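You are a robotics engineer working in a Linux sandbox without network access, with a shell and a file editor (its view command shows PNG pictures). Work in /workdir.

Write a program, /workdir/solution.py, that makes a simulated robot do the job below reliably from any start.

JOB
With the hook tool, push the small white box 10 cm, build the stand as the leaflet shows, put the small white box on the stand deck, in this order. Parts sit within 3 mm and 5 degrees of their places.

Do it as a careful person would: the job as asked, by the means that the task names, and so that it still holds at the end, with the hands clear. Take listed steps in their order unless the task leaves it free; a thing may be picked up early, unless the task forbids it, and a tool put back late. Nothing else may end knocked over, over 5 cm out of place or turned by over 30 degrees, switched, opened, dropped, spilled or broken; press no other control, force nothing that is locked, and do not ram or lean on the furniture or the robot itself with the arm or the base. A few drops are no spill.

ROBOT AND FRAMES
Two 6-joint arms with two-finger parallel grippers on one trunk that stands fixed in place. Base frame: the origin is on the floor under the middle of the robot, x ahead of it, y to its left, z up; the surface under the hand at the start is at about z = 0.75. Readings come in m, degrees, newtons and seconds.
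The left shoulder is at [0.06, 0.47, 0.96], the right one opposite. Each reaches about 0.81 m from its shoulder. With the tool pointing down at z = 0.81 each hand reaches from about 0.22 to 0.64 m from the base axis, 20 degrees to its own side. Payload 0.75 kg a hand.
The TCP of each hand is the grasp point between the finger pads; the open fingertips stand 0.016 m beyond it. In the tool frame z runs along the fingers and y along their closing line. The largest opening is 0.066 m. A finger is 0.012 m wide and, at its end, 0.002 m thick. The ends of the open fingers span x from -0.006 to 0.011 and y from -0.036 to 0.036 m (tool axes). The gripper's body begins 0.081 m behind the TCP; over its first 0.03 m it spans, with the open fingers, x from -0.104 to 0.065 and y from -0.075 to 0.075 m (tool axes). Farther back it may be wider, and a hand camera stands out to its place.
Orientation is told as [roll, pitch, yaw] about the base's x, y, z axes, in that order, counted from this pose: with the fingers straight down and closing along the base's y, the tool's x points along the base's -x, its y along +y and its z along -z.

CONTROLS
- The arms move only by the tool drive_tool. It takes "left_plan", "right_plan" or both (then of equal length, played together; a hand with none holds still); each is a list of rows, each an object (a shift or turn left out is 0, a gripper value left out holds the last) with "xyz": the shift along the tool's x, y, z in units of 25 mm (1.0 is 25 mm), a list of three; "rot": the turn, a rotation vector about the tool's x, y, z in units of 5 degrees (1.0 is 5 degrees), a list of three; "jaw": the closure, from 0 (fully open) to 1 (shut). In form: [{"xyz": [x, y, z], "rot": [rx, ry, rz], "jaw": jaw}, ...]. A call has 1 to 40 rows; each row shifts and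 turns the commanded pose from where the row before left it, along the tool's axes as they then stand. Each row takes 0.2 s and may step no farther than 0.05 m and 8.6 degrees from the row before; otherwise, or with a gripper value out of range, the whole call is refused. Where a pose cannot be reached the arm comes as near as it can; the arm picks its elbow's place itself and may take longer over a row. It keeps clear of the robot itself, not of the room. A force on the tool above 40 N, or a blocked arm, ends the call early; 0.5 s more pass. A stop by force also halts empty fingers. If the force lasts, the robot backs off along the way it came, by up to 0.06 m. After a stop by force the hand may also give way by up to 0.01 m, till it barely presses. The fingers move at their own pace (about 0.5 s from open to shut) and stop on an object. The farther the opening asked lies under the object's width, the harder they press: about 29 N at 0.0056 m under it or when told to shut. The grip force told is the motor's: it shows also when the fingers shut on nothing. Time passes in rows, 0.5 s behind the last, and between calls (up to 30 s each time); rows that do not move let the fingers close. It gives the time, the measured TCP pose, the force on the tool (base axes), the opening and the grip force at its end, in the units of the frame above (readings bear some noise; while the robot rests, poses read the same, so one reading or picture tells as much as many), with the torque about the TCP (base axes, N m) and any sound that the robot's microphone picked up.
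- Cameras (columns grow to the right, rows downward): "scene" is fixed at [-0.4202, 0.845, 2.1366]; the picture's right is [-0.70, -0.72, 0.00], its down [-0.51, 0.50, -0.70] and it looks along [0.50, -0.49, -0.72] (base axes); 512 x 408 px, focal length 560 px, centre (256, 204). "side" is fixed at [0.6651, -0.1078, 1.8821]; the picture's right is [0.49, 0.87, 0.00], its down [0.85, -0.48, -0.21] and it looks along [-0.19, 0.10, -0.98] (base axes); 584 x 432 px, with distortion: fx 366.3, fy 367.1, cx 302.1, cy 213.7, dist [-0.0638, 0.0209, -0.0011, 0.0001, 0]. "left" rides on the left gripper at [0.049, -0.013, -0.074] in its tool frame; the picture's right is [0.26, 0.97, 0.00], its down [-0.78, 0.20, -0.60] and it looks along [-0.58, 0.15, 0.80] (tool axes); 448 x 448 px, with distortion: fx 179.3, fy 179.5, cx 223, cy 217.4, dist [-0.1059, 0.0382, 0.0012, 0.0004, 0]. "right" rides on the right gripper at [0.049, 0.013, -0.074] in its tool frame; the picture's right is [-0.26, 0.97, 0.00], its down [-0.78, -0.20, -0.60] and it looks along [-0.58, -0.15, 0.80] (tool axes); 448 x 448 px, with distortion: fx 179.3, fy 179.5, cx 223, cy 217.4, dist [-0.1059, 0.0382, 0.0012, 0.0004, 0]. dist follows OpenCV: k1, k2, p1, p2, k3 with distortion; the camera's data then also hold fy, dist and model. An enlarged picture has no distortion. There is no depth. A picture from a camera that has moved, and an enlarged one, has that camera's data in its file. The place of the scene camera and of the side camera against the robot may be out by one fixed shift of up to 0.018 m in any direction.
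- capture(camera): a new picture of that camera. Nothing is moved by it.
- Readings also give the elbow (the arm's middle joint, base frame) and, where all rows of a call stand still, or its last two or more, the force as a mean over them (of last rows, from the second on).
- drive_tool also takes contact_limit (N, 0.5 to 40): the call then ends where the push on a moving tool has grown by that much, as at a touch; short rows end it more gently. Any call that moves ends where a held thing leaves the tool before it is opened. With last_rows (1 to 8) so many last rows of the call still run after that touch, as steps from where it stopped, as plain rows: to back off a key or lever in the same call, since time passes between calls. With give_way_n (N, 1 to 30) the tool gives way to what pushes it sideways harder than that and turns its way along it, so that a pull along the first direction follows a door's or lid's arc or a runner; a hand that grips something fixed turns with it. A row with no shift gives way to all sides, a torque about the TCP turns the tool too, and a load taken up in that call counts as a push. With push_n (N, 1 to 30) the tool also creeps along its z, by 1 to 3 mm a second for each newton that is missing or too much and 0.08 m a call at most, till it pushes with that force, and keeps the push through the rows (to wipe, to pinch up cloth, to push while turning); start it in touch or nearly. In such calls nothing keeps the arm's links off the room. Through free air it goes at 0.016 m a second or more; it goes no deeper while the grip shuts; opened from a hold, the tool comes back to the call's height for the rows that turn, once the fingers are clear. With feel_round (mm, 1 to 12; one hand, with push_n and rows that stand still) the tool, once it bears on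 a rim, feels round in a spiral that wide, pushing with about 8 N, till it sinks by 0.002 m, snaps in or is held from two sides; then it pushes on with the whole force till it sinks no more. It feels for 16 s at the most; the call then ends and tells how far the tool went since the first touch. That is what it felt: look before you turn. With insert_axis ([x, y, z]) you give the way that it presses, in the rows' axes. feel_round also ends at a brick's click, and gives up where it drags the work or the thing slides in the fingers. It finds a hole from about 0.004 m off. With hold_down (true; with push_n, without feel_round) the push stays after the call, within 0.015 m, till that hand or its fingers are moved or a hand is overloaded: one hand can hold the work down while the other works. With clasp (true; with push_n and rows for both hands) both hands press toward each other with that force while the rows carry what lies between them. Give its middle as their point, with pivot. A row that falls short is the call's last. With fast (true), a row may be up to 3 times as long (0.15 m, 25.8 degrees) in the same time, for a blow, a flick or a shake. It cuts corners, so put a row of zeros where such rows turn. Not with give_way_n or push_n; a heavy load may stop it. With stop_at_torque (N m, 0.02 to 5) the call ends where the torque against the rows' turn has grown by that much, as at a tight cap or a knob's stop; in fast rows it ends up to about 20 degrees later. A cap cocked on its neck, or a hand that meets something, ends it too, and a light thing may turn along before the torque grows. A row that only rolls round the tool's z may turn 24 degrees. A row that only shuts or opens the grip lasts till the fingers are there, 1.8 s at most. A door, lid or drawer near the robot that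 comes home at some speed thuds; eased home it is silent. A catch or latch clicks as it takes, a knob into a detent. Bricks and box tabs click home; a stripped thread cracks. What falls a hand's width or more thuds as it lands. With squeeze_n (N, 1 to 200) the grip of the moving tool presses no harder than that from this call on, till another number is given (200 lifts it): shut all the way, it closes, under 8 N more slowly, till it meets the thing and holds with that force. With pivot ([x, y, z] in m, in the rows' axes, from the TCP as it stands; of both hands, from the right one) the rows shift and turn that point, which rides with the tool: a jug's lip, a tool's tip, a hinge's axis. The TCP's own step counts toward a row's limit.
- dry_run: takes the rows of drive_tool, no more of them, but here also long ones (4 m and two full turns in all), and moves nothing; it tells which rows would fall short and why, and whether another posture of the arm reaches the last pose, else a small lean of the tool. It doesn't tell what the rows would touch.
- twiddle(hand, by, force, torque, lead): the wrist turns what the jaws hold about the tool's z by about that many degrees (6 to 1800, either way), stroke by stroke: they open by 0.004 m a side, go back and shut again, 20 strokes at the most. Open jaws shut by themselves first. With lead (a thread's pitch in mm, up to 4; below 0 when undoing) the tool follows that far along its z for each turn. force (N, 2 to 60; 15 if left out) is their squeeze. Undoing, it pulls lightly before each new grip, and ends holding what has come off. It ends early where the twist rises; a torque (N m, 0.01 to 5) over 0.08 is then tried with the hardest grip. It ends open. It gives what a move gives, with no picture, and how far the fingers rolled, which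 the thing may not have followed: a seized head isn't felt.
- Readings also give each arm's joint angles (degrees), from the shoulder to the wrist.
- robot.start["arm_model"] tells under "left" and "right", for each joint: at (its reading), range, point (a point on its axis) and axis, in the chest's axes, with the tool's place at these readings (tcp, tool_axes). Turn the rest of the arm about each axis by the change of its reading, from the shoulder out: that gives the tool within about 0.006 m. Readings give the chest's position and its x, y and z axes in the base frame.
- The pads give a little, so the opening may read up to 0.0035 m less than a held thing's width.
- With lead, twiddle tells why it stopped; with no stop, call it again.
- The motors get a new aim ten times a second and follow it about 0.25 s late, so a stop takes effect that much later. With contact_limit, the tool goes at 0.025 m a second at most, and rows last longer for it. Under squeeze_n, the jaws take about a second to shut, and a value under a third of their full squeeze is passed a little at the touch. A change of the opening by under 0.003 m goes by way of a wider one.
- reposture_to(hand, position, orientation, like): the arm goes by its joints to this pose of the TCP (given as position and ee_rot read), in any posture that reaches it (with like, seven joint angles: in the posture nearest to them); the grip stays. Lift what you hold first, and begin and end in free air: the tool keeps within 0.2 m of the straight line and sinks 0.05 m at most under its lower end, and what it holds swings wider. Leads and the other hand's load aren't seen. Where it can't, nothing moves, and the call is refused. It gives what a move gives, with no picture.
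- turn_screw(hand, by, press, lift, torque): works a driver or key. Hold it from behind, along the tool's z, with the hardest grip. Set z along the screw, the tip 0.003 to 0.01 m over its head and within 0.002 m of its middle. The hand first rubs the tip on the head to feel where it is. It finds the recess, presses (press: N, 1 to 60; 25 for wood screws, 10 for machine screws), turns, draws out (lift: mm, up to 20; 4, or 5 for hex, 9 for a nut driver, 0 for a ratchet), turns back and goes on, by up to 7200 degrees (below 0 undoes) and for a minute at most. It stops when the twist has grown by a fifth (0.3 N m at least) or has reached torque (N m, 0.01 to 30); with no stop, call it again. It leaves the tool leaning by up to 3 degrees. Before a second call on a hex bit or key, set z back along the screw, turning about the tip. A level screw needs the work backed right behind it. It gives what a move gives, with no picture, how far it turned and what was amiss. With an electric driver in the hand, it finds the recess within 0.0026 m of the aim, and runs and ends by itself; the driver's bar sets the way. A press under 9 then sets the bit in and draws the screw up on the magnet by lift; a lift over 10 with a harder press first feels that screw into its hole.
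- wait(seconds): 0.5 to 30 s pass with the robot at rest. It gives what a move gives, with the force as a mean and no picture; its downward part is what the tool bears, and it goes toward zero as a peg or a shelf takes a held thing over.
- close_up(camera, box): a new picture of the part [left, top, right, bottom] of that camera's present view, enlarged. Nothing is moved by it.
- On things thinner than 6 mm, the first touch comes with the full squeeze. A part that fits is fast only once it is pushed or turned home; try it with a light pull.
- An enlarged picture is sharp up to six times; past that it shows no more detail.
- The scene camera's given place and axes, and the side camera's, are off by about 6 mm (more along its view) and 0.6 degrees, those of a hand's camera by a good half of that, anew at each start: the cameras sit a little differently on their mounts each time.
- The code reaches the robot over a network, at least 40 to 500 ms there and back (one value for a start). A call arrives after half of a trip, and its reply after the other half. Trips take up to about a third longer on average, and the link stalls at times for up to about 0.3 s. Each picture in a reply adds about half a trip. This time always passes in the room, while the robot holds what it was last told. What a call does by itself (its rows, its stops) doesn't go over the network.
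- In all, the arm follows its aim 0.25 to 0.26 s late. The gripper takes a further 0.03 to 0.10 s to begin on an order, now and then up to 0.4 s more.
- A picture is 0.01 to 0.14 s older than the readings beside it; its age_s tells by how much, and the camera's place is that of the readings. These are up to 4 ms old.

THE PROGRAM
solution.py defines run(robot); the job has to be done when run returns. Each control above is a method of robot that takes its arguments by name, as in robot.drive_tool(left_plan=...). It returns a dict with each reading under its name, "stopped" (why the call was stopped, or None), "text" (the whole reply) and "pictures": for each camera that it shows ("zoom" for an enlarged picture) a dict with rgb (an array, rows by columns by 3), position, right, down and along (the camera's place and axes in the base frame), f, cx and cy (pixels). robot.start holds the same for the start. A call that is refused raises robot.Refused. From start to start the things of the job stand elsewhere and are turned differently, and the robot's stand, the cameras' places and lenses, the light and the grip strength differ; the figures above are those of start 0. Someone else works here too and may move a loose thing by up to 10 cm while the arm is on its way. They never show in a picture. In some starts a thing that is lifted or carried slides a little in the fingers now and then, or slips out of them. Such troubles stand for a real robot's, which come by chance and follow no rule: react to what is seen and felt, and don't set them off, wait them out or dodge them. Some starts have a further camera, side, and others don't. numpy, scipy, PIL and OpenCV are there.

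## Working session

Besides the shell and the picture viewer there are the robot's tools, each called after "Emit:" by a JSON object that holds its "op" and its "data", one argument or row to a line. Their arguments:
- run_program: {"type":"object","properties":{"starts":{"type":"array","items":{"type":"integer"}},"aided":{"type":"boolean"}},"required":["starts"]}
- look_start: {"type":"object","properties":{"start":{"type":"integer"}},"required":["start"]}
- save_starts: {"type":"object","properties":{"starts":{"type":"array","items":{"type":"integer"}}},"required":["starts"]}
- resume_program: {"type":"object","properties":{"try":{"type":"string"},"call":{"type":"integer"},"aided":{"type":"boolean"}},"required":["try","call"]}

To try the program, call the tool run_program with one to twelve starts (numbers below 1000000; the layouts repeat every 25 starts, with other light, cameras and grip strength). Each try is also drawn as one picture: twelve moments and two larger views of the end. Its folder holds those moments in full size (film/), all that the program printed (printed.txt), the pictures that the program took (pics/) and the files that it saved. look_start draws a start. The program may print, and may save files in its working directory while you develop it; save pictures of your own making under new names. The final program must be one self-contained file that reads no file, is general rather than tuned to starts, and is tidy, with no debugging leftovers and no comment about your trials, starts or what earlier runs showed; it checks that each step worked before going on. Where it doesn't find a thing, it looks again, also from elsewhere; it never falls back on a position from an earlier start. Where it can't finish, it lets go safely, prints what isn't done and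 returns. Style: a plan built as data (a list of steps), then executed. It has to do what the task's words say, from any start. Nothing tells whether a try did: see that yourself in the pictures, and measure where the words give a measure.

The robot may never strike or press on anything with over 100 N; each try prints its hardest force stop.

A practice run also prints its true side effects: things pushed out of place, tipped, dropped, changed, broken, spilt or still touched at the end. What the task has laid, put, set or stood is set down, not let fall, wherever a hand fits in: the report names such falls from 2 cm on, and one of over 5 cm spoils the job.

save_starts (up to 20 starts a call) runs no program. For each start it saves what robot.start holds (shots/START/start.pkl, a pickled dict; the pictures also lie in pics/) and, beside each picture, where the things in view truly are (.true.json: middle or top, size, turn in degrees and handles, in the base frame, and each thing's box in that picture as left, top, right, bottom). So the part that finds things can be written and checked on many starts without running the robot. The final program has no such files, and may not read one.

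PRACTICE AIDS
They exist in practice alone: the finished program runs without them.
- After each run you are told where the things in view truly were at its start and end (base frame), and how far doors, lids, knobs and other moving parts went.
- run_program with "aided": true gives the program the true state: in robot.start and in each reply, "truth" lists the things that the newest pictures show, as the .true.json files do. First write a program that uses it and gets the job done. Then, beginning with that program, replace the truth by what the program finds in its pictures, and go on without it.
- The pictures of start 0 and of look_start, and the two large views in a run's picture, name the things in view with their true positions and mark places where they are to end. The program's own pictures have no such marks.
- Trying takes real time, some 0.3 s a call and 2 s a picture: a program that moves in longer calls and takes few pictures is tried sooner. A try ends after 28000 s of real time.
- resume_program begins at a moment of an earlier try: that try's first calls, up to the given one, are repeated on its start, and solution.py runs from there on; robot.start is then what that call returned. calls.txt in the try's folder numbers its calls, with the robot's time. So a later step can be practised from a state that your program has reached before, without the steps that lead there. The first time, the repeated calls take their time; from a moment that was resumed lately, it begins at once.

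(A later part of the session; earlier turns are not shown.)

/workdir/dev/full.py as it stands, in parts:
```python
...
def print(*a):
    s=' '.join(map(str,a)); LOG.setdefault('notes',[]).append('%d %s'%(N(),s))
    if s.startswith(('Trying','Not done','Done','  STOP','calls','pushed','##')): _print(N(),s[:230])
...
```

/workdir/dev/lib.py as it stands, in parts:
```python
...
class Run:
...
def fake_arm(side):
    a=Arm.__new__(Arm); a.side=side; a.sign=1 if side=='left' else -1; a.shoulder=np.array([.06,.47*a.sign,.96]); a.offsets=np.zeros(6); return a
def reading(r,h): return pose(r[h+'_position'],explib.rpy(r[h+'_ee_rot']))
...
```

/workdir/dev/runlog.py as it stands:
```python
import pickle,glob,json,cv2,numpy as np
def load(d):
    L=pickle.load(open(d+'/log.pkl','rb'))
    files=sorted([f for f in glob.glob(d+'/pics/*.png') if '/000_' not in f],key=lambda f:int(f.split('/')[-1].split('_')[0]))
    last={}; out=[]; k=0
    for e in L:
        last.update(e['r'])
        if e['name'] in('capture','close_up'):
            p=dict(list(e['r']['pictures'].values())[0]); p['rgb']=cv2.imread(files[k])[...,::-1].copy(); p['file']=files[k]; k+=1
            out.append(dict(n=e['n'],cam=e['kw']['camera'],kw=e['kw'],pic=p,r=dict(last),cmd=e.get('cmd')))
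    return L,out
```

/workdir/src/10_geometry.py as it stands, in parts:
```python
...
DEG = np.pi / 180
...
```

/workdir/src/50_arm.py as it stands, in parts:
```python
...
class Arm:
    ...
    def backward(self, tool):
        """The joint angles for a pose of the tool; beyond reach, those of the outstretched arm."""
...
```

View /workdir/runs/014_start11/film.png

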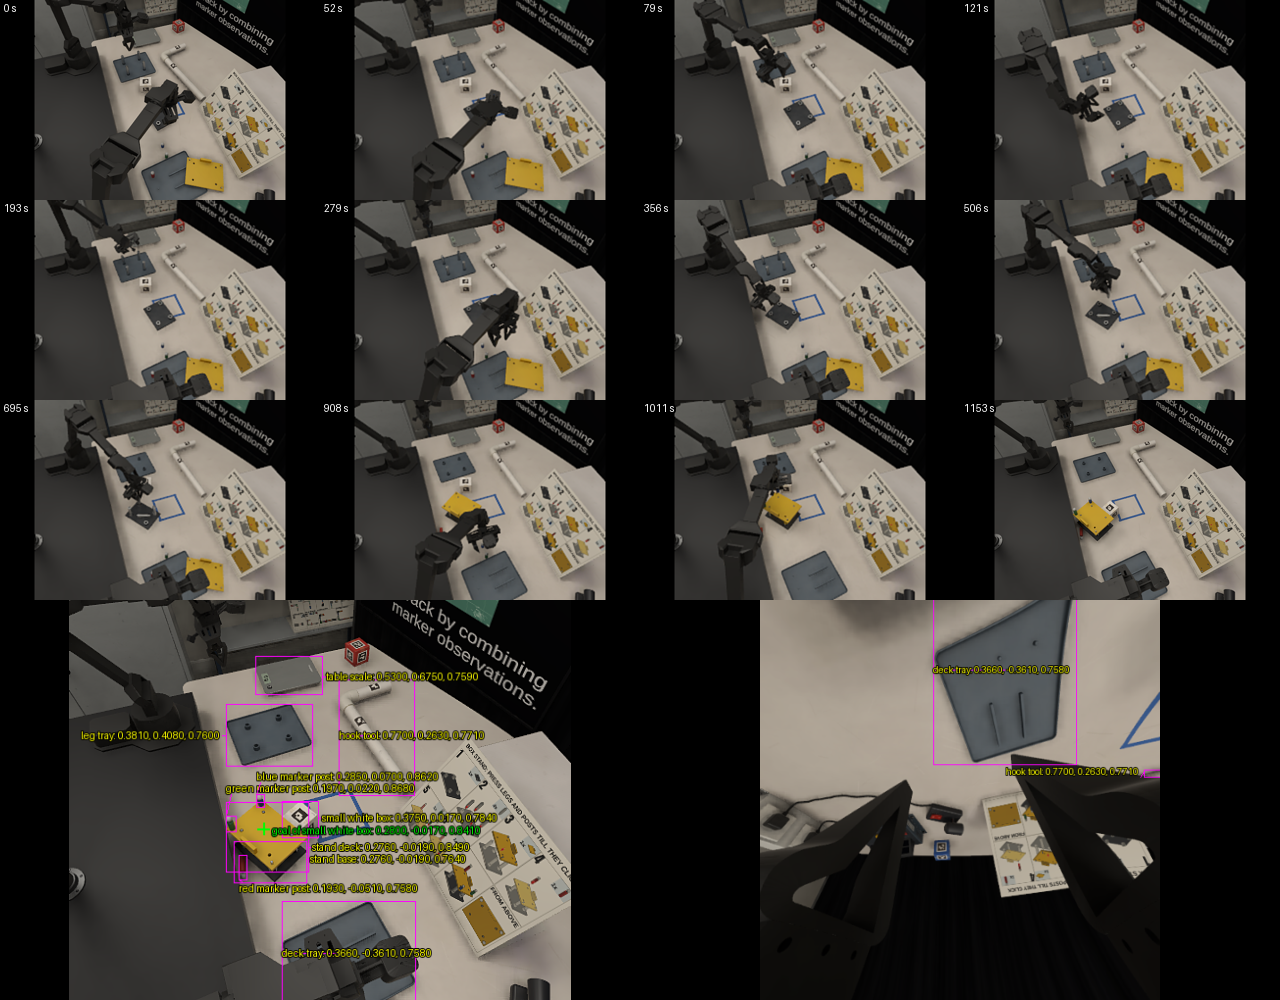

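```bash
cd /workdir && cat > /tmp/t.py <<'E'
import sys; sys.path.insert(0,'dev')
from lib import *
def seq(r,h,lo,hi):
    a=fake_arm(h); prev=None; F=lambda v:' '.join('%5.2f'%x for x in v); T0=r.calls[hi-2]['arms'][h]['tool']; pm=None
    for k in range(lo-2,hi):
        c=r.calls[k]
        if c['name'] in('reposture_to','close_up'): continue
        q=a.backward(reading(c['r'],h))/DEG; m=a.backward(c['arms'][h]['aim'])/DEG
        if prev is not None: print(k+1,c['name'][:4],'xyz',F((c['arms'][h]['tool']-T0)[:3,3]*1e3),'| dm',F(np.clip(m-pm,-9,9)),'| dq',F(np.clip(q-prev,-9,9)),'| lag',F(m-q))
        prev,pm=q,m
    print(q)
r=Run('014_start11'); seq(r,'left',200,217); seq(r,'right',293,312)
r=Run('014_start12'); seq(r,'right',401,420)
E
python /tmp/t.py
```

```text
200 driv xyz  0.27  1.54  5.50 | dm  0.24  2.20  1.81  0.40 -3.47 -0.40 | dq  0.06  2.38  0.74  0.30 -3.17 -0.38 | lag  0.14 -0.31  0.28  0.10 -0.66  0.01
202 wait xyz  0.39  1.21  3.02 | dm  0.00  0.20  0.09 -0.40 -0.30  0.40 | dq  0.01  0.21  0.22 -0.04 -0.62  0.06 | lag  0.13 -0.32  0.16 -0.25 -0.33  0.35
206 wait xyz -0.35  0.48 -0.57 | dm -0.28  0.49 -0.83 -0.13 -0.23 -0.05 | dq -0.00  0.53 -0.15 -0.36 -0.15  0.14 | lag -0.15 -0.36 -0.52 -0.02 -0.41  0.16
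208 wait xyz  0.40  0.17 -0.28 | dm  0.01 -2.08  0.48  0.40  0.06 -0.39 | dq -0.09 -0.05  0.05  0.49 -0.24 -0.29 | lag -0.05 -2.38 -0.09 -0.11 -0.11  0.06
210 wait xyz -0.36  0.67 -0.46 | dm  0.22 -0.02  0.01 -0.40  0.31  0.38 | dq  0.11 -0.04  0.09 -0.52  0.09  0.44 | lag  0.07 -2.37 -0.17  0.02  0.11 -0.00
212 wait xyz  0.51  0.02  0.59 | dm -0.23  0.01 -0.60  0.40 -0.25 -0.39 | dq -0.01 -0.06 -0.11  0.23 -0.05 -0.06 | lag -0.15 -2.31 -0.66  0.19 -0.09 -0.33
214 wait xyz -0.20 -0.24 -0.04 | dm -0.01  2.08  0.60 -0.40 -0.06 -0.01 | dq -0.03  0.10 -0.05 -0.18  0.04 -0.32 | lag -0.13 -0.33 -0.01 -0.03 -0.20 -0.03
216 wait xyz  0.00  0.00  0.00 | dm  0.02 -2.09  0.02  0.40 -0.01  0.42 | dq -0.07 -0.03  0.05  0.33 -0.03  0.11 | lag -0.04 -2.39 -0.04  0.03 -0.17  0.28
217 driv xyz  0.69 -1.97 -2.04 | dm  0.24  2.90  0.35 -0.40 -1.17  0.00 | dq  0.02  0.15  0.29 -0.14 -1.23  0.25 | lag  0.19  0.36  0.01 -0.23 -0.11  0.03
[-61.75 28.65 94.38 -3.21 49.06 5.82]
293 driv xyz -3.08  0.93 -2.82 | dm -0.00  1.37  2.67  0.40 -3.50  0.01 | dq  0.14  1.86  1.20 -0.01 -2.76 -0.14 | lag -0.05 -0.63  0.27  0.32 -0.65 -0.19
295 wait xyz -2.95  0.95 -4.02 | dm -0.24 -2.08  0.17 -0.00 -0.30  0.40 | dq -0.06 -0.03  0.29  0.12 -0.44  0.13 | lag -0.24 -2.68  0.14  0.20 -0.51  0.08
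299 wait xyz -2.37  0.22 -3.37 | dm  0.05 -0.45  0.17 -0.60 -0.03 -0.50 | dq -0.05 -0.18  0.20 -0.12 -0.10 -0.51 | lag -0.14 -2.95  0.11 -0.28 -0.44  0.09
301 wait xyz -1.79 -0.21 -2.81 | dm -0.02 -0.06 -0.22  0.01  0.28  0.35 | dq -0.03 -0.10  0.06 -0.14 -0.01  0.01 | lag -0.13 -2.91 -0.18 -0.12 -0.15  0.43
303 wait xyz -2.99  0.34 -1.65 | dm  0.24 -0.04 -0.21  0.41  0.24 -0.02 | dq  0.07 -0.06 -0.12  0.22  0.21  0.39 | lag  0.05 -2.89 -0.26  0.06 -0.12  0.03
305 wait xyz -0.76 -0.84 -0.52 | dm -0.27  0.00 -0.17 -0.39  0.17 -0.45 | dq -0.17 -0.07 -0.10 -0.31  0.20 -0.29 | lag -0.05 -2.81 -0.34 -0.02 -0.15 -0.13
307 wait xyz -2.19  0.29 -0.12 | dm  0.28  0.04 -0.12  0.40  0.08  0.44 | dq  0.15 -0.07  0.05  0.13 -0.15  0.12 | lag  0.08 -2.69 -0.50  0.25  0.08  0.19
309 wait xyz -2.10  0.58  1.76 | dm -0.25  0.03 -0.04  0.00  0.01 -0.01 | dq -0.01 -0.15 -0.12  0.04  0.14  0.16 | lag -0.16 -2.52 -0.43  0.21 -0.05  0.02
311 wait xyz  0.00  0.00  0.00 | dm -0.01  2.25  0.12 -0.40 -0.16 -0.40 | dq -0.12  0.22 -0.03 -0.32 -0.15 -0.22 | lag -0.05 -0.49 -0.28  0.13 -0.06 -0.16
312 driv xyz -2.36  1.41 -5.80 | dm  0.24  0.52  0.67  0.40 -1.19  0.41 | dq  0.14  0.43  0.38  0.44 -0.81  0.18 | lag  0.05 -0.40  0.01  0.08 -0.44  0.07
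[66.67 37.11 71.51 -4.47 68.17 -61.28]
401 driv xyz -0.85 -0.17  4.29 | dm -0.00  1.99  2.56 -1.51 -3.67  2.20 | dq  0.07  1.94  1.72 -1.24 -3.41  2.03 | lag  0.16 -0.17  0.11 -0.72 -0.46  0.85
403 wait xyz -0.88 -0.16  1.78 | dm  0.00  0.19  0.16 -0.14 -0.31  0.20 | dq  0.02  0.25  0.17 -0.21 -0.33  0.19 | lag  0.14 -0.24  0.11 -0.66 -0.45  0.86
407 wait xyz -0.13  0.11 -1.10 | dm  0.16  0.05  0.75 -0.96 -1.11  1.00 | dq  0.14  0.04  0.89 -1.48 -1.50  1.81 | lag  0.15 -0.23 -0.03 -0.14 -0.05  0.06
409 wait xyz -1.68 -0.82 -1.92 | dm  0.01 -1.97  0.06  0.38  0.28 -0.37 | dq  0.02 -0.01  0.04  0.52  0.33 -0.53 | lag  0.14 -2.19 -0.01 -0.28 -0.11  0.21
411 wait xyz -1.29 -0.91 -1.11 | dm -0.04  0.01 -0.09 -0.35 -0.24  0.31 | dq  0.01 -0.11  0.05 -0.22 -0.04  0.15 | lag  0.09 -2.07 -0.15 -0.41 -0.31  0.37
413 wait xyz -0.34  0.71 -0.39 | dm -0.02  1.98 -0.58  0.01 -0.00 -0.02 | dq  0.05  0.08 -0.14 -0.36 -0.27  0.55 | lag  0.03 -0.17 -0.59 -0.04 -0.04 -0.20
415 wait xyz -1.20 -0.50 -2.11 | dm -0.25 -0.02  0.66  0.36  0.20 -0.35 | dq -0.04  0.07  0.14  0.31  0.13 -0.29 | lag -0.18 -0.26 -0.06  0.01  0.03 -0.26
417 wait xyz -0.20 -1.40 -1.51 | dm -0.02 -1.97 -0.60 -0.35  0.07 -0.08 | dq -0.09 -0.06 -0.00 -0.19  0.13 -0.24 | lag -0.11 -2.16 -0.66 -0.16 -0.03 -0.10
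419 wait xyz  0.00  0.00  0.00 | dm  0.27  0.02 -0.06  0.01 -0.25  0.42 | dq  0.04 -0.02 -0.27  0.11  0.08  0.15 | lag  0.13 -2.12 -0.45 -0.26 -0.36  0.17
420 driv xyz  0.59  1.04 -3.90 | dm  0.00  2.72  1.14 -0.64 -1.24  0.88 | dq  0.08  0.39  0.44 -0.88 -1.12  0.76 | lag  0.05  0.21  0.25 -0.02 -0.48  0.29
[62.82 14.59 106.45 -25.56 43.77 61.84]
```

```bash
cd /workdir && ls src dev runs | head -80 && wc -l src/* && cat src/10_geometry.py src/20_solids.py
```

```text
dev:
build.py
cal1.py
cal2.py
cal3.py
cal4.py
common.py
explib.py
fake.py
fakeall.sh
fric.py
full.py
jlog.py
lib.py
m1.py
m2.py
mont.py
old_seek.py
runlog.py
s1.py
t.py
t2.py
tail.py
v0.py
x1.py
x2.py
x3.py
x4.py
x5.py
x6.py
xc.py

runs:
003_start3
004_start3
005_start13
005_start18
005_start22
005_start24
006_start12
006_start19
006_start3
007_start0
007_start2
007_start7
008_start21
008_start23
009_start23
010_start23
011_start23
011_start8
012_start0
012_start11
013_start12
013_start2
013_start3
014_start11
014_start12
014_start13
014_start20

src:
10_geometry.py
20_solids.py
30_pictures.py
40_shapes.py
45_seek.py
50_arm.py
55_things.py
60_bench.py
65_calibrate.py
70_handle.py
80_job.py
90_run.py
  118 src/10_geometry.py
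  217 src/20_solids.py
  118 src/30_pictures.py
   72 src/40_shapes.py
   59 src/45_seek.py
  218 src/50_arm.py
  117 src/55_things.py
  167 src/60_bench.py
   65 src/65_calibrate.py
  181 src/70_handle.py
  186 src/80_job.py
   46 src/90_run.py
 1564 total
"""Push the white box with the hook, build the stand of the leaflet and put the box on it.

Things are found by fitting solid models to the pictures of the hand cameras. The same pictures
calibrate the arms, so all poses below are true ones in the base frame, as 4 x 4 matrices.
"""
import contextlib
import functools
import itertools
import re
from dataclasses import dataclass

import cv2
import numpy as np
from scipy.spatial.transform import Rotation

DEG = np.pi / 180
TABLE = 0.75
X, Y, Z = np.eye(3)


class Failed(Exception):
    """An action did not have its effect."""


# ---------------------------------------------------------------- geometry

def pose(position=(0, 0, 0), axes=None):
    frame = np.eye(4)
    frame[:3, 3] = position
    if axes is not None:
        frame[:3, :3] = axes
    return frame


def turn(vector):
    """The rotation matrix of a rotation vector."""
    return cv2.Rodrigues(np.array(vector, float))[0]


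def turn_vector(axes):
    return Rotation.from_matrix(axes[:3, :3]).as_rotvec()


def inverse(frame):
    return pose(-frame[:3, :3].T @ frame[:3, 3], frame[:3, :3].T)


def place(frame, points):
    return np.asarray(points) @ frame[:3, :3].T + frame[:3, 3]


def twist(six):
    return pose(six[:3], turn(six[3:]))


def untwist(frame):
    return np.r_[frame[:3, 3], turn_vector(frame)]


def flat(x, y, yaw=0.0, z=TABLE):
    return pose((x, y, z), turn(yaw * Z))


def spin(angle):
    return pose(axes=turn(angle * Z))


def shifted(frame, shift):
    return pose(shift) @ frame


def turned(frame, vector, pivot):
    return pose(pivot, turn(vector)) @ pose(-np.asarray(pivot)) @ frame


def between(a, b, share):
    axes = turn(share * turn_vector(b[:3, :3] @ a[:3, :3].T)) @ a[:3, :3]
    return pose(a[:3, 3] + share * (b[:3, 3] - a[:3, 3]), axes)


def length(vectors):
    return np.linalg.norm(vectors, axis=-1)


def unit(vectors):
    return vectors / np.maximum(length(vectors), 1e-12)[..., None]


def bearing(vector):
    return np.arctan2(vector[1], vector[0])


def heading(angle):
    return np.array([np.cos(angle), np.sin(angle), 0.0])


def wrap(angle, period=2 * np.pi):
    return (angle + period / 2) % period - period / 2


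def angle_between(a, b):
    return np.arccos(np.clip(unit(a) @ unit(b), -1, 1))


def swing(a, b):
    """The smallest rotation vector that takes direction a to direction b."""
    return unit(np.cross(a, b) + 1e-10 * X) * angle_between(a, b)


def solve(residuals, start, scales):
    """Robust least squares with a unit prior on each unknown; one step for each outlier scale."""
    x = np.array(start, float)
    for scale in scales:
        r, weight = residuals(x)
        slope = np.array([residuals(x + 1e-4 * d)[0] - r for d in np.eye(len(x))]).T / 1e-4
        weighted = slope.T * (weight / (1 + (r / scale) ** 2) ** 2)
        x = x - np.linalg.solve(weighted @ slope + np.eye(len(x)), weighted @ r + x)
    return x


# ---------------------------------------------------------------- solids
# A shape is a list of solids. A solid tells its outline as seen from an eye, which rays it stops
# and how far points are from it. An outline is an array with a row for each sample: point,
# tangent, outward direction and contrast. A contrast weighs the log colour inside against that
# outside; EITHER stands for any change of colour.

LIGHT = (1 / 3, 1 / 3, 1 / 3)
DARK = (-1 / 3, -1 / 3, -1 / 3)
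EITHER = (0, 0, 0)
YELLOW = (0.6, 0.4, -1)
NOT_YELLOW = (-0.6, -0.4, 1)
HUES = {"red": (1, -1.1, 0.1), "green": (-0.8, 1, -0.2), "blue": (-0.7, -0.3, 1)}


def samples(points, *columns):
    return np.hstack([points] + [np.broadcast_to(column, points.shape) for column in columns])


def line(a, b, outward, contrast):
    count = int(np.clip(length(b - a) / 0.0015, 2, 30))
    return samples(a + np.outer((np.arange(count) + 0.5) / count, b - a), unit(b - a), outward, contrast)


def circle(centre, axes, radius, contrast):
    angles = np.arange(24) * 15 * DEG
    outward = np.outer(np.cos(angles), axes[:, 0]) + np.outer(np.sin(angles), axes[:, 1])
    return samples(centre + radius * outward, np.cross(axes[:, 2], outward), outward, contrast)


class Hull:
    """A convex solid with six faces. Edges no higher than floor are left out of its outline."""

    def __init__(self, corners, contrast=None, creases=None, floor=-1.0):
        self.corners = np.array(corners, float)
        self.contrasts = (None, contrast, creases)
        index = np.arange(8).reshape(2, 2, 2)
        faces = [index.take(side, axis).ravel() for axis in range(3) for side in (0, 1)]
        quads = self.corners[np.array(faces)]
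        normals = unit(np.cross(quads[:, 3] - quads[:, 0], quads[:, 2] - quads[:, 1]))
        outward = ((quads.mean(1) - self.corners.mean(0)) * normals).sum(1)
        self.normals = normals * np.sign(outward)[:, None]
        self.offsets = (quads.mean(1) * self.normals).sum(1)
        self.edges = []
        for i, j in itertools.combinations(range(6), 2):
            ends = self.corners[np.intersect1d(faces[i], faces[j])]
            if len(ends) and ends[:, 2].max() > floor:
                self.edges.append((i, j, ends))

    def outline(self, eye):
        seen = (self.normals @ eye > self.offsets).astype(int)
        return [line(*ends, self.normals[i] + self.normals[j], self.contrasts[seen[i] + seen[j]])
                for i, j, ends in self.edges if self.contrasts[seen[i] + seen[j]]]

    def stops(self, points, rays):
        rate = rays @ self.normals.T + 1e-12
        share = (self.offsets - 3e-4 - points @ self.normals.T) / rate
        return np.where(rate < 0, share, 0).max(1) < np.where(rate > 0, share, 1).min(1)

    def distance(self, points):
        beyond = points @ self.normals.T - self.offsets
        return length(np.maximum(beyond, 0)) + np.minimum(beyond.max(-1), 0)

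    def balls(self):
        low, high = self.corners.min(0) + 0.003, self.corners.max(0) - 0.003
        steps = [np.linspace(a, b, 2 + int((b - a) / 0.02)) for a, b in zip(low, high)]
        return list(itertools.product(*steps, [0.003]))


def block(low, high, *looks, **more):
    return Hull(list(itertools.product(*zip(low, high))), *looks, **more)


class Rod:
    """A cylinder from a to b, with the contrasts of its sides and of its rims at a and b."""

    def __init__(self, a, b, radius, sides=None, rim_a=None, rim_b=None):
        self.a, self.b, self.radius = np.array(a, float), np.array(b, float), radius
        self.axes, self.span = turn(swing(Z, self.b - self.a)), length(self.b - self.a)
        self.sides, self.rims = sides, ((self.a, rim_a), (self.b, rim_b))

    def outline(self, eye):
        lines = [circle(end, self.axes, self.radius, rim) for end, rim in self.rims if rim]
        toward = ((eye - self.a) @ self.axes)[:2]
        if self.sides and length(toward) > 1.5 * self.radius:
            for sign in (-1, 1):
                out = self.axes @ heading(bearing(toward) + sign * np.arccos(self.radius / length(toward)))
                lines.append(line(self.a + self.radius * out, self.b + self.radius * out, out, self.sides))
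        return lines

    def stops(self, points, rays):
        points, rays = (points - self.a) @ self.axes, rays @ self.axes + 1e-12
        rate = (rays[:, :2] ** 2).sum(1)
        nearest = -(points[:, :2] * rays[:, :2]).sum(1) / rate
        excess = ((points[:, :2] ** 2).sum(1) - (self.radius - 2e-4) ** 2) / rate
        half = np.sqrt(np.maximum(nearest ** 2 - excess, 0))
        ends = np.array([-points[:, 2], self.span - points[:, 2]]) / rays[:, 2]
        return np.maximum(nearest - half, ends.min(0)).clip(1e-3) < np.minimum(nearest + half, ends.max(0)).clip(max=1)

    def distance(self, points):
        points = (points - self.a) @ self.axes
        beyond = np.stack([length(points[..., :2]) - self.radius,
                           abs(points[..., 2] - self.span / 2) - self.span / 2], -1)
        return length(np.maximum(beyond, 0)) + np.minimum(beyond.max(-1), 0)

    def balls(self):
        inset = min(self.radius, self.span / 2) * self.axes[:, 2]
        centres = np.linspace(self.a + inset, self.b - inset, 1 + int(self.span / self.radius))
        return [(*centre, self.radius) for centre in centres]


def upright(at, low, high, radius, *looks, **more):
    return Rod((*at, low), (*at, high), radius, *looks, **more)


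class Ball:
    def __init__(self, centre, radius, contrast=None):
        self.centre, self.radius, self.contrast = np.array(centre, float), radius, contrast

    def outline(self, eye):
        toward = eye - self.centre
        sine = min(self.radius / length(toward), 1)
        rim = (self.centre + sine ** 2 * toward, turn(swing(Z, toward)), self.radius * np.sqrt(1 - sine ** 2))
        return [circle(*rim, self.contrast)] if self.contrast else []

    def stops(self, points, rays):
        share = (((self.centre - points) * rays).sum(1) / (rays ** 2).sum(1)).clip(0, 1)
        return self.distance(points + share[:, None] * rays) < -2e-4

    def distance(self, points):
        return length(points - self.centre) - self.radius

    def balls(self):
        return [(*self.centre, self.radius)]


class Balls:
    """Many balls, each a row of centre and radius, that are only in the way."""

    def __init__(self, rows):
        self.rows = rows

    def stops(self, points, rays):
        share = (((self.rows[:, None, :3] - points) * rays).sum(2) / (rays ** 2).sum(1)).clip(0, 1)
        return (length(points + share[..., None] * rays - self.rows[:, None, :3]) < self.rows[:, 3:]).any(0)

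    def distance(self, points):
        return (length(points[..., None, :] - self.rows[:, :3]) - self.rows[:, 3]).min(-1)

    def balls(self):
        return self.rows


class Print:
    """A polygon printed on a solid."""

    def __init__(self, corners, contrast):
        self.corners = np.array(corners, float)
        self.lines = [line(a, b, (a + b) / 2 - self.corners.mean(0), contrast)
                      for a, b in zip(self.corners, np.roll(self.corners, 1, 0))]

    def outline(self, eye):
        return self.lines

    def stops(self, points, rays):
        return np.zeros(len(points), bool)

    def distance(self, points):
        return np.full(points.shape[:-1], np.inf)

    def balls(self):
        return []


def hidden(points, eye, bodies):
    """Which points are hidden from the eye by the bodies, each a shape with its pose."""
    result = np.zeros(len(points), bool)
    for shape, frame in bodies:
        local = place(inverse(frame), points)
        rays = place(inverse(frame), eye) - local
        for solid in shape:
            result |= solid.stops(local, rays)
    return result


def distance(points, shape, frame):
    local = place(inverse(frame), points)
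    return np.min([solid.distance(local) for solid in shape], 0)


@functools.lru_cache(64)
def balls_of(*solids):
    return np.array([ball for solid in solids for ball in solid.balls()])


def cover(shape, frame):
    """Centres and radii of balls that stand for a shape."""
    balls = balls_of(*shape)
    return np.c_[place(frame, balls[:, :3]), balls[:, 3]]


def gaps_to(balls, bodies):
    """The gap from each set of balls to each body, as far as it is under 5 cm."""
    gaps = np.full((len(bodies), *balls.shape[:-1]), 0.05)
    for row, body in zip(gaps, bodies):
        own = cover(*body)
        middle = own[:, :3].mean(0)
        near = length(balls[..., :3] - middle) - balls[..., 3] < (length(own[:, :3] - middle) + own[:, 3]).max() + 0.05
        row[near] = np.minimum(0.05, distance(balls[near][:, :3], *body) - balls[near][:, 3])
    return gaps.min(-1).T


def surround(shape, frame, margin):
    """Points round a shape, a margin away from it."""
    balls = cover(shape, frame)
    return np.vstack([balls[:, :3] + np.outer(balls[:, 3] + margin, way) for way in (X, Y, -X, -Y)])
```

```bash
cd /workdir && cat src/30_pictures.py src/40_shapes.py src/45_seek.py
```

```text
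# ---------------------------------------------------------------- fitting shapes to pictures

class Picture:
    """A picture without distortion, the pose of its camera and the bodies that block its view."""

    def __init__(self, shot, camera, blinds=()):
        self.rgb = shot["rgb"]
        self.smooth = cv2.GaussianBlur(self.rgb.astype(np.float32), (0, 0), 0.7)
        self.focus, self.middle = shot["f"], np.array([shot["cx"], shot["cy"]]) - 0.5
        self.camera, self.blinds = camera, list(blinds)

    @property
    def eye(self):
        return self.camera[:3, 3]

    def pixels(self, points):
        local = (points - self.eye) @ self.camera[:3, :3]
        return local[..., :2] / np.maximum(local[..., 2:], 1e-3) * self.focus + self.middle

    def shows(self, points, bodies=()):
        pixels = self.pixels(points)
        inside = ((pixels > 2) & (pixels < np.array(self.rgb.shape[1::-1]) - 3)).all(-1)
        return inside & ~hidden(points, self.eye, self.blinds + list(bodies))

    def colours(self, pixels):
        grid = np.clip(pixels, -1e4, 1e4).astype(np.float32).reshape(len(pixels), -1, 2)
        colours = cv2.remap(self.smooth, grid, None, cv2.INTER_LINEAR, borderMode=cv2.BORDER_REPLICATE)
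        return colours.reshape(*pixels.shape[:-1], 3)

    def outline(self, shape, frame):
        """The outline of a shape: points in its frame, and their pixels, normals and contrasts."""
        eye = place(inverse(frame), self.eye)
        rows = np.vstack([part for solid in shape for part in solid.outline(eye)])
        rows = rows[~hidden(rows[:, :3], eye, [(shape, pose())])]
        pixels = self.pixels(place(frame, rows[:, :3]))
        along, out = (self.pixels(place(frame, rows[:, :3] + 1e-4 * rows[:, k:k + 3])) - pixels for k in (3, 6))
        normals = unit(along[:, ::-1] * (1, -1))
        return rows[:, :3], pixels, normals * np.sign((normals * out).sum(1))[:, None], rows[:, 9:]

    def edges(self, pixels, normals, contrasts, reach):
        """The best edge within reach of each outline sample, and how clear it is (0 to 1)."""
        steps = np.arange(-int(reach) - 3, int(reach) + 4)
        across = pixels[:, None] + steps[:, None] * normals[:, None]
        along = (normals[:, ::-1] * (1, -1))[:, None]
        profile = np.mean([self.colours(across + side * along) for side in (-1.5, 0, 1.5)], 0)
        drop = np.log(profile[:, :-2] + 12) - np.log(profile[:, 2:] + 12)
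        signed = contrasts.any(1)[:, None]
        response = np.where(signed, (drop * contrasts[:, None]).sum(2), length(drop) / 1.7)
        inner = response[:, 2:-2]
        peaks = (inner >= response[:, 1:-3]) & (inner >= response[:, 3:-1])
        score = peaks * np.minimum(inner, 0.25 + 0.2 * inner) * np.exp(-0.5 * (steps[3:-3] / reach) ** 2)
        window = score.argmax(1)[:, None] + np.arange(5)
        slope = length(profile[:, :-2] - profile[:, 2:]) * (response > 0)
        mass = np.take_along_axis(slope, window, 1) ** 2 + 1e-9
        offset = (mass * steps[1:-1][window]).sum(1) / mass.sum(1)
        strength = np.take_along_axis(response, window, 1)[:, 2] * (score.max(1) > 0)
        return pixels + offset[:, None] * normals, np.clip((strength - 0.025) / 0.08, 0, 1)


@dataclass
class Fit:
    pose: np.ndarray
    quality: float = 0.0
    shown: float = 0.0


def fit(shape, guess, doubt, pictures, reach=0.004, about=None, bodies=()):
    """Move a shape from a guess till its outline lies on the edges in the pictures.

    doubt holds the guess's deviations along and round the axes of the frame about (the shape's
    own if left out); edges are sought reach metres wide. The quality is the share of the visible
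    outline that ends on an edge.
    """
    about = guess if about is None else about
    doubt, local = np.array(doubt, float), inverse(about) @ guess
    x, result = np.zeros(6), Fit(guess)

    def residuals(y):
        frame = about @ twist(y * doubt) @ local
        gaps = [((picture.pixels(place(frame, points)) - edge) * normals).sum(1) / width
                for picture, points, normals, width, edge, _ in matches]
        return np.concatenate(gaps), 4 * np.concatenate([match[-1] for match in matches])

    for share in (1, 0.8, 0.6, 0.4, 0.2, 0, 0):
        matches, result.shown = [], 0
        for picture in pictures:
            outline = picture.outline(shape, result.pose)
            shown = picture.shows(place(result.pose, outline[0]), bodies)
            points, pixels, normals, contrasts = (column[shown] for column in outline)
            result.shown = max(result.shown, shown.mean())
            if len(points) > 10:
                scale = picture.focus / np.median(length(place(result.pose, points) - picture.eye))
                width = 2.5 * np.clip(reach * scale / 2.5, 1, 20) ** share
                matches.append((picture, points, normals, width, *picture.edges(pixels, normals, contrasts, width)))
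        if not matches:
            return Fit(guess)
        x = solve(residuals, x, (0.7, 0.4, 0.25))
        result.pose = about @ twist(x * doubt) @ local
    gaps, weights = residuals(x)
    result.quality = np.mean((abs(gaps) < 0.5) & (weights > 0.8))
    return result


def refit(shape, guess, doubt, picture, about, bodies=(), tries=13):
    """Fit a shape roughly, then finely; while that turns out poorly, start again beside the guess."""
    steps = [step for step in np.diag(doubt) / 2 if step @ ([1] * 3 + [0.04] * 3) > 0.0018]
    best = Fit(guess)
    for step in ([np.zeros(6)] + [sign * step for step in steps for sign in (1, -1)])[:tries]:
        found = Fit(about @ twist(step) @ inverse(about) @ guess)
        for reach in (0.006, 0.002):
            found = fit(shape, found.pose, doubt, [picture], reach, found.pose @ inverse(guess) @ about, bodies)
        if found.quality > best.quality + 0.04:
            best = found
        if best.quality > 0.8:
            break
    return best


# ---------------------------------------------------------------- shapes
# Each frame lies in the middle of the thing's underside; the hook's is where its two axes meet.

SOCKETS = [(x, y) for x in (-0.052, 0.052) for y in (-0.038, 0.038)]
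PINS = {"red": (-0.074, 0.05), "green": (0.074, 0.05), "blue": (0.074, -0.05)}
POST_BODIES = {"red": 0.045, "green": 0.032, "blue": 0.02}
SOCKET_TOP, SPIGOT, SHOULDER, LEG_TOP = 0.028, 0.014, 0.0685, 0.076
DECK_TOP, PIN_TOP, HANDLE = 0.008, 0.019, np.array([0, 0.057, 0.032])
BOX_SIDE, PIPE = 0.068, 0.0195
SQUARE = np.array([(-1, -1), (-1, 1), (1, 1), (1, -1)])
HOOK_MARKS = np.array([(0.137, 0, 0), (0, 0.1255, 0)])


def post_shape(colour):
    body = POST_BODIES[colour]
    return [upright((0, 0), 0, body, 0.008, HUES[colour], HUES[colour], EITHER),
            upright((0, 0), body, body + 0.005, 0.0024, DARK), Ball((0, 0, body + 0.013), 0.008, EITHER)]


def hook_shape():
    angles = np.linspace(-50, 50, 6) * DEG
    arc = (PIPE + 2e-4) * np.c_[0 * angles, np.sin(angles), np.cos(angles)]
    mark = np.vstack([arc - 0.017 * X, arc[::-1] + 0.017 * X])
    return [Rod(0.07 * X, 0.44 * X, PIPE, LIGHT, None, EITHER), Rod(0.07 * Y, 0.19 * Y, PIPE, LIGHT, None, EITHER),
            Rod(0.025 * X, 0.07 * X, 0.023), Rod(0.025 * Y, 0.07 * Y, 0.023), Ball((0.012, 0.012, 0), 0.025),
            Print(mark + HOOK_MARKS[0], DARK), Print(mark[:, [1, 0, 2]] + HOOK_MARKS[1], DARK)]


def leaflet_shape():
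    sheet = pose(axes=turn(61 * DEG * X))
    corners = place(sheet, list(itertools.product((-0.211, 0.211), (0.002, 0.303), (-0.003, 0))))
    return [Hull(corners, EITHER, EITHER), block((-0.2, 0.1, 0), (0.2, 0.19, 0.12)),
            Print(place(sheet, np.c_[SQUARE * (0.044, 0.0315) + (0.1517, 0.066), [0] * 4]), YELLOW)]


def wedges(opening, back, front, *looks):
    """A piece of both fingers between two cross sections, each given as z, x span and y span."""
    return [Hull([(x, side * (opening / 2 + y), z) for z, xs, ys in (back, front) for x in xs for y in ys],
                 *looks, floor=back[0]) for side in (-1, 1)]


def finger_blinds(opening):
    """What the fingers hide from their camera, with a margin."""
    knuckle = (-0.022, (-0.0165, 0.0165), (0.0025, 0.02))
    return (wedges(opening, knuckle, (0.017, (-0.003, 0.0087), (-0.0008, 0.0025)))
            + wedges(opening, (-0.085, (-0.036, 0.017), (0.007, 0.045)), knuckle)
            + wedges(opening, (-0.055, (0, 0.023), (0.006, 0.036)), (-0.033, (0, 0.021), (0.005, 0.028)))
            + [block((-0.11, -0.08, -0.12), (0.025, 0.08, -0.07))])


BASE = ([block((-0.08, -0.06, 0), (0.08, 0.06, 0.0114), DARK, floor=0)]
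        + [upright(at, 0.0114, SOCKET_TOP, 0.011, EITHER, None, LIGHT) for at in SOCKETS]
        + [upright(at, SOCKET_TOP - 1e-4, SOCKET_TOP, 0.006, rim_b=DARK) for at in SOCKETS])
LEG = [upright((0, 0), 0, 0.002, 0.0046, None, EITHER), upright((0, 0), 0.002, SPIGOT, 0.006, EITHER, EITHER),
       upright((0, 0), SPIGOT, SHOULDER, 0.009, EITHER, EITHER, EITHER),
       upright((0, 0), SHOULDER, 0.0745, 0.004, EITHER, EITHER), upright((0, 0), 0.0745, LEG_TOP, 0.0028, rim_b=EITHER)]
DECK = ([block((-0.086, -0.062, 0), (0.086, 0.062, DECK_TOP), YELLOW, EITHER),
         block((-0.025, 0.052, DECK_TOP), (0.025, 0.062, HANDLE[2]), EITHER, EITHER, floor=DECK_TOP)]
        + [upright(at, DECK_TOP - 1e-4, DECK_TOP, 0.0044, rim_b=DARK) for at in SOCKETS]
        + [upright(at, DECK_TOP, PIN_TOP, 0.0028, NOT_YELLOW, NOT_YELLOW, EITHER) for at in PINS.values()])
BOX = ([block((-BOX_SIDE / 2, -BOX_SIDE / 2, 0), (BOX_SIDE / 2, BOX_SIDE / 2, BOX_SIDE), EITHER, EITHER, floor=0),
        Print(np.c_[0.017 * SQUARE, [BOX_SIDE] * 4], DARK)]
       + [Print(np.c_[[BOX_SIDE / 2] * 4, 0.017 * SQUARE + (0, BOX_SIDE / 2)] @ turn(k * 90 * DEG * Z), DARK)
          for k in range(4)])
HOOK = hook_shape()
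TRAY = ([block((-0.105, -0.12, 0), (0.105, 0.12, 0.004)), Print(np.c_[SQUARE * (0.1035, 0.118), [0.013] * 4], DARK)]
        + [block((x - 0.002, -0.12, 0), (x + 0.002, 0.12, 0.012)) for x in (-0.103, 0.103)]
        + [block((-0.105, y - 0.002, 0), (0.105, y + 0.002, 0.012)) for y in (-0.118, 0.118)])
LEG_TRAY = TRAY + [upright(at, 0.004, 0.02, 0.0105) for at in SQUARE * (0.052, 0.055)]
LEAFLET = leaflet_shape()


# ---------------------------------------------------------------- seeking shapes in pictures

def edge_maps(picture, zoom):
    """For a contrast, maps of how clear an edge lies near each pixel, one for each of 16 normals."""
    logs = np.log(cv2.resize(picture.smooth, None, fx=zoom, fy=zoom, interpolation=cv2.INTER_AREA) + 12)
    slopes = np.array([cv2.Sobel(logs, -1, 1, 0), cv2.Sobel(logs, -1, 0, 1)]) / 4
    angles = np.arange(16) * np.pi / 8
    drops = -np.tensordot(np.c_[np.cos(angles), np.sin(angles)].astype(np.float32), slopes, 1)
    rows, columns = np.indices(logs.shape[:2])
    pixels = (np.c_[columns.ravel(), rows.ravel()] + 0.5) / zoom - 0.5
    ahead = place(picture.camera, 0.2 * np.c_[(pixels - picture.middle) / picture.focus, [1] * len(pixels)])
    blind = ~picture.shows(ahead).reshape(rows.shape)

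    @functools.cache
    def maps(contrast):
        response = drops @ np.float32(contrast) if any(contrast) else length(drops) / 1.7
        clear = np.clip((response - 0.7 * abs(np.roll(response, 4, 0)) - 0.025) / 0.08, 0, 1)
        near = np.array([cv2.blur(cv2.dilate(layer, np.ones((3, 3))), (3, 3)) for layer in clear])
        near[:, blind] = 0.3
        return np.pad(near, ((0, 0), (1, 1), (1, 1)), constant_values=0.3)

    return maps


def guesses(shape, stances, picture, middle, span, count):
    """The poses on the table, within span of a point, at which a shape's outline best meets edges.

    Each stance is a pose in which the shape can rest, with the order of its symmetry about the vertical.
    """
    balls = cover(shape, pose())[:, :3]
    centre = (balls.min(0) + balls.max(0)) / 2
    radius = length(balls - centre).max()
    step = np.clip(radius / 16, 0.0025, 0.01)
    zoom = min(1, 2.5 * length(middle - picture.eye) / (step * picture.focus))
    maps, ranked = edge_maps(picture, zoom), []
    tiles = int(np.ceil(span / (24 * step)))
    width = 2 * span / tiles
    steps = np.arange(-width / 2, width / 2, step)
    shifts = np.array(list(itertools.product(steps, steps, [0])))
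    offsets = (np.arange(tiles) + 0.5) * width - span
    for (stance, fold), x, y in itertools.product(stances, offsets, offsets):
        for yaw in np.linspace(0, 2 * np.pi / fold, 1 + int(4 * radius / step / fold), endpoint=False):
            frame = flat(middle[0] + x, middle[1] + y, yaw) @ shifted(stance, -place(stance, centre) * (1, 1, 0))
            outline = picture.outline(shape, frame)
            points, _, normals, contrasts = (column[::1 + len(column) // 90] for column in outline)
            sectors = np.round(bearing(normals.T) * 8 / np.pi).astype(int) % 16
            pixels = ((picture.pixels(place(frame, points)[:, None] + shifts) + 0.5) * zoom + 1).astype(int)
            scores = np.zeros(len(shifts))
            for contrast, sector, (columns, rows) in zip(contrasts, sectors, pixels.transpose(0, 2, 1)):
                layer = maps(tuple(contrast))[sector]
                scores += layer.take(np.ravel_multi_index((rows, columns), layer.shape, "clip")) / len(points)
            ranked.append((scores.max(), shifted(frame, shifts[scores.argmax()])))
    kept = []
    for _, frame in sorted(ranked, key=lambda entry: -entry[0]):
        if len(kept) < count and all(length(place(frame, balls) - place(other, balls)).max() > 4 * step for other in kept):
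            kept.append(frame)
    return kept
```

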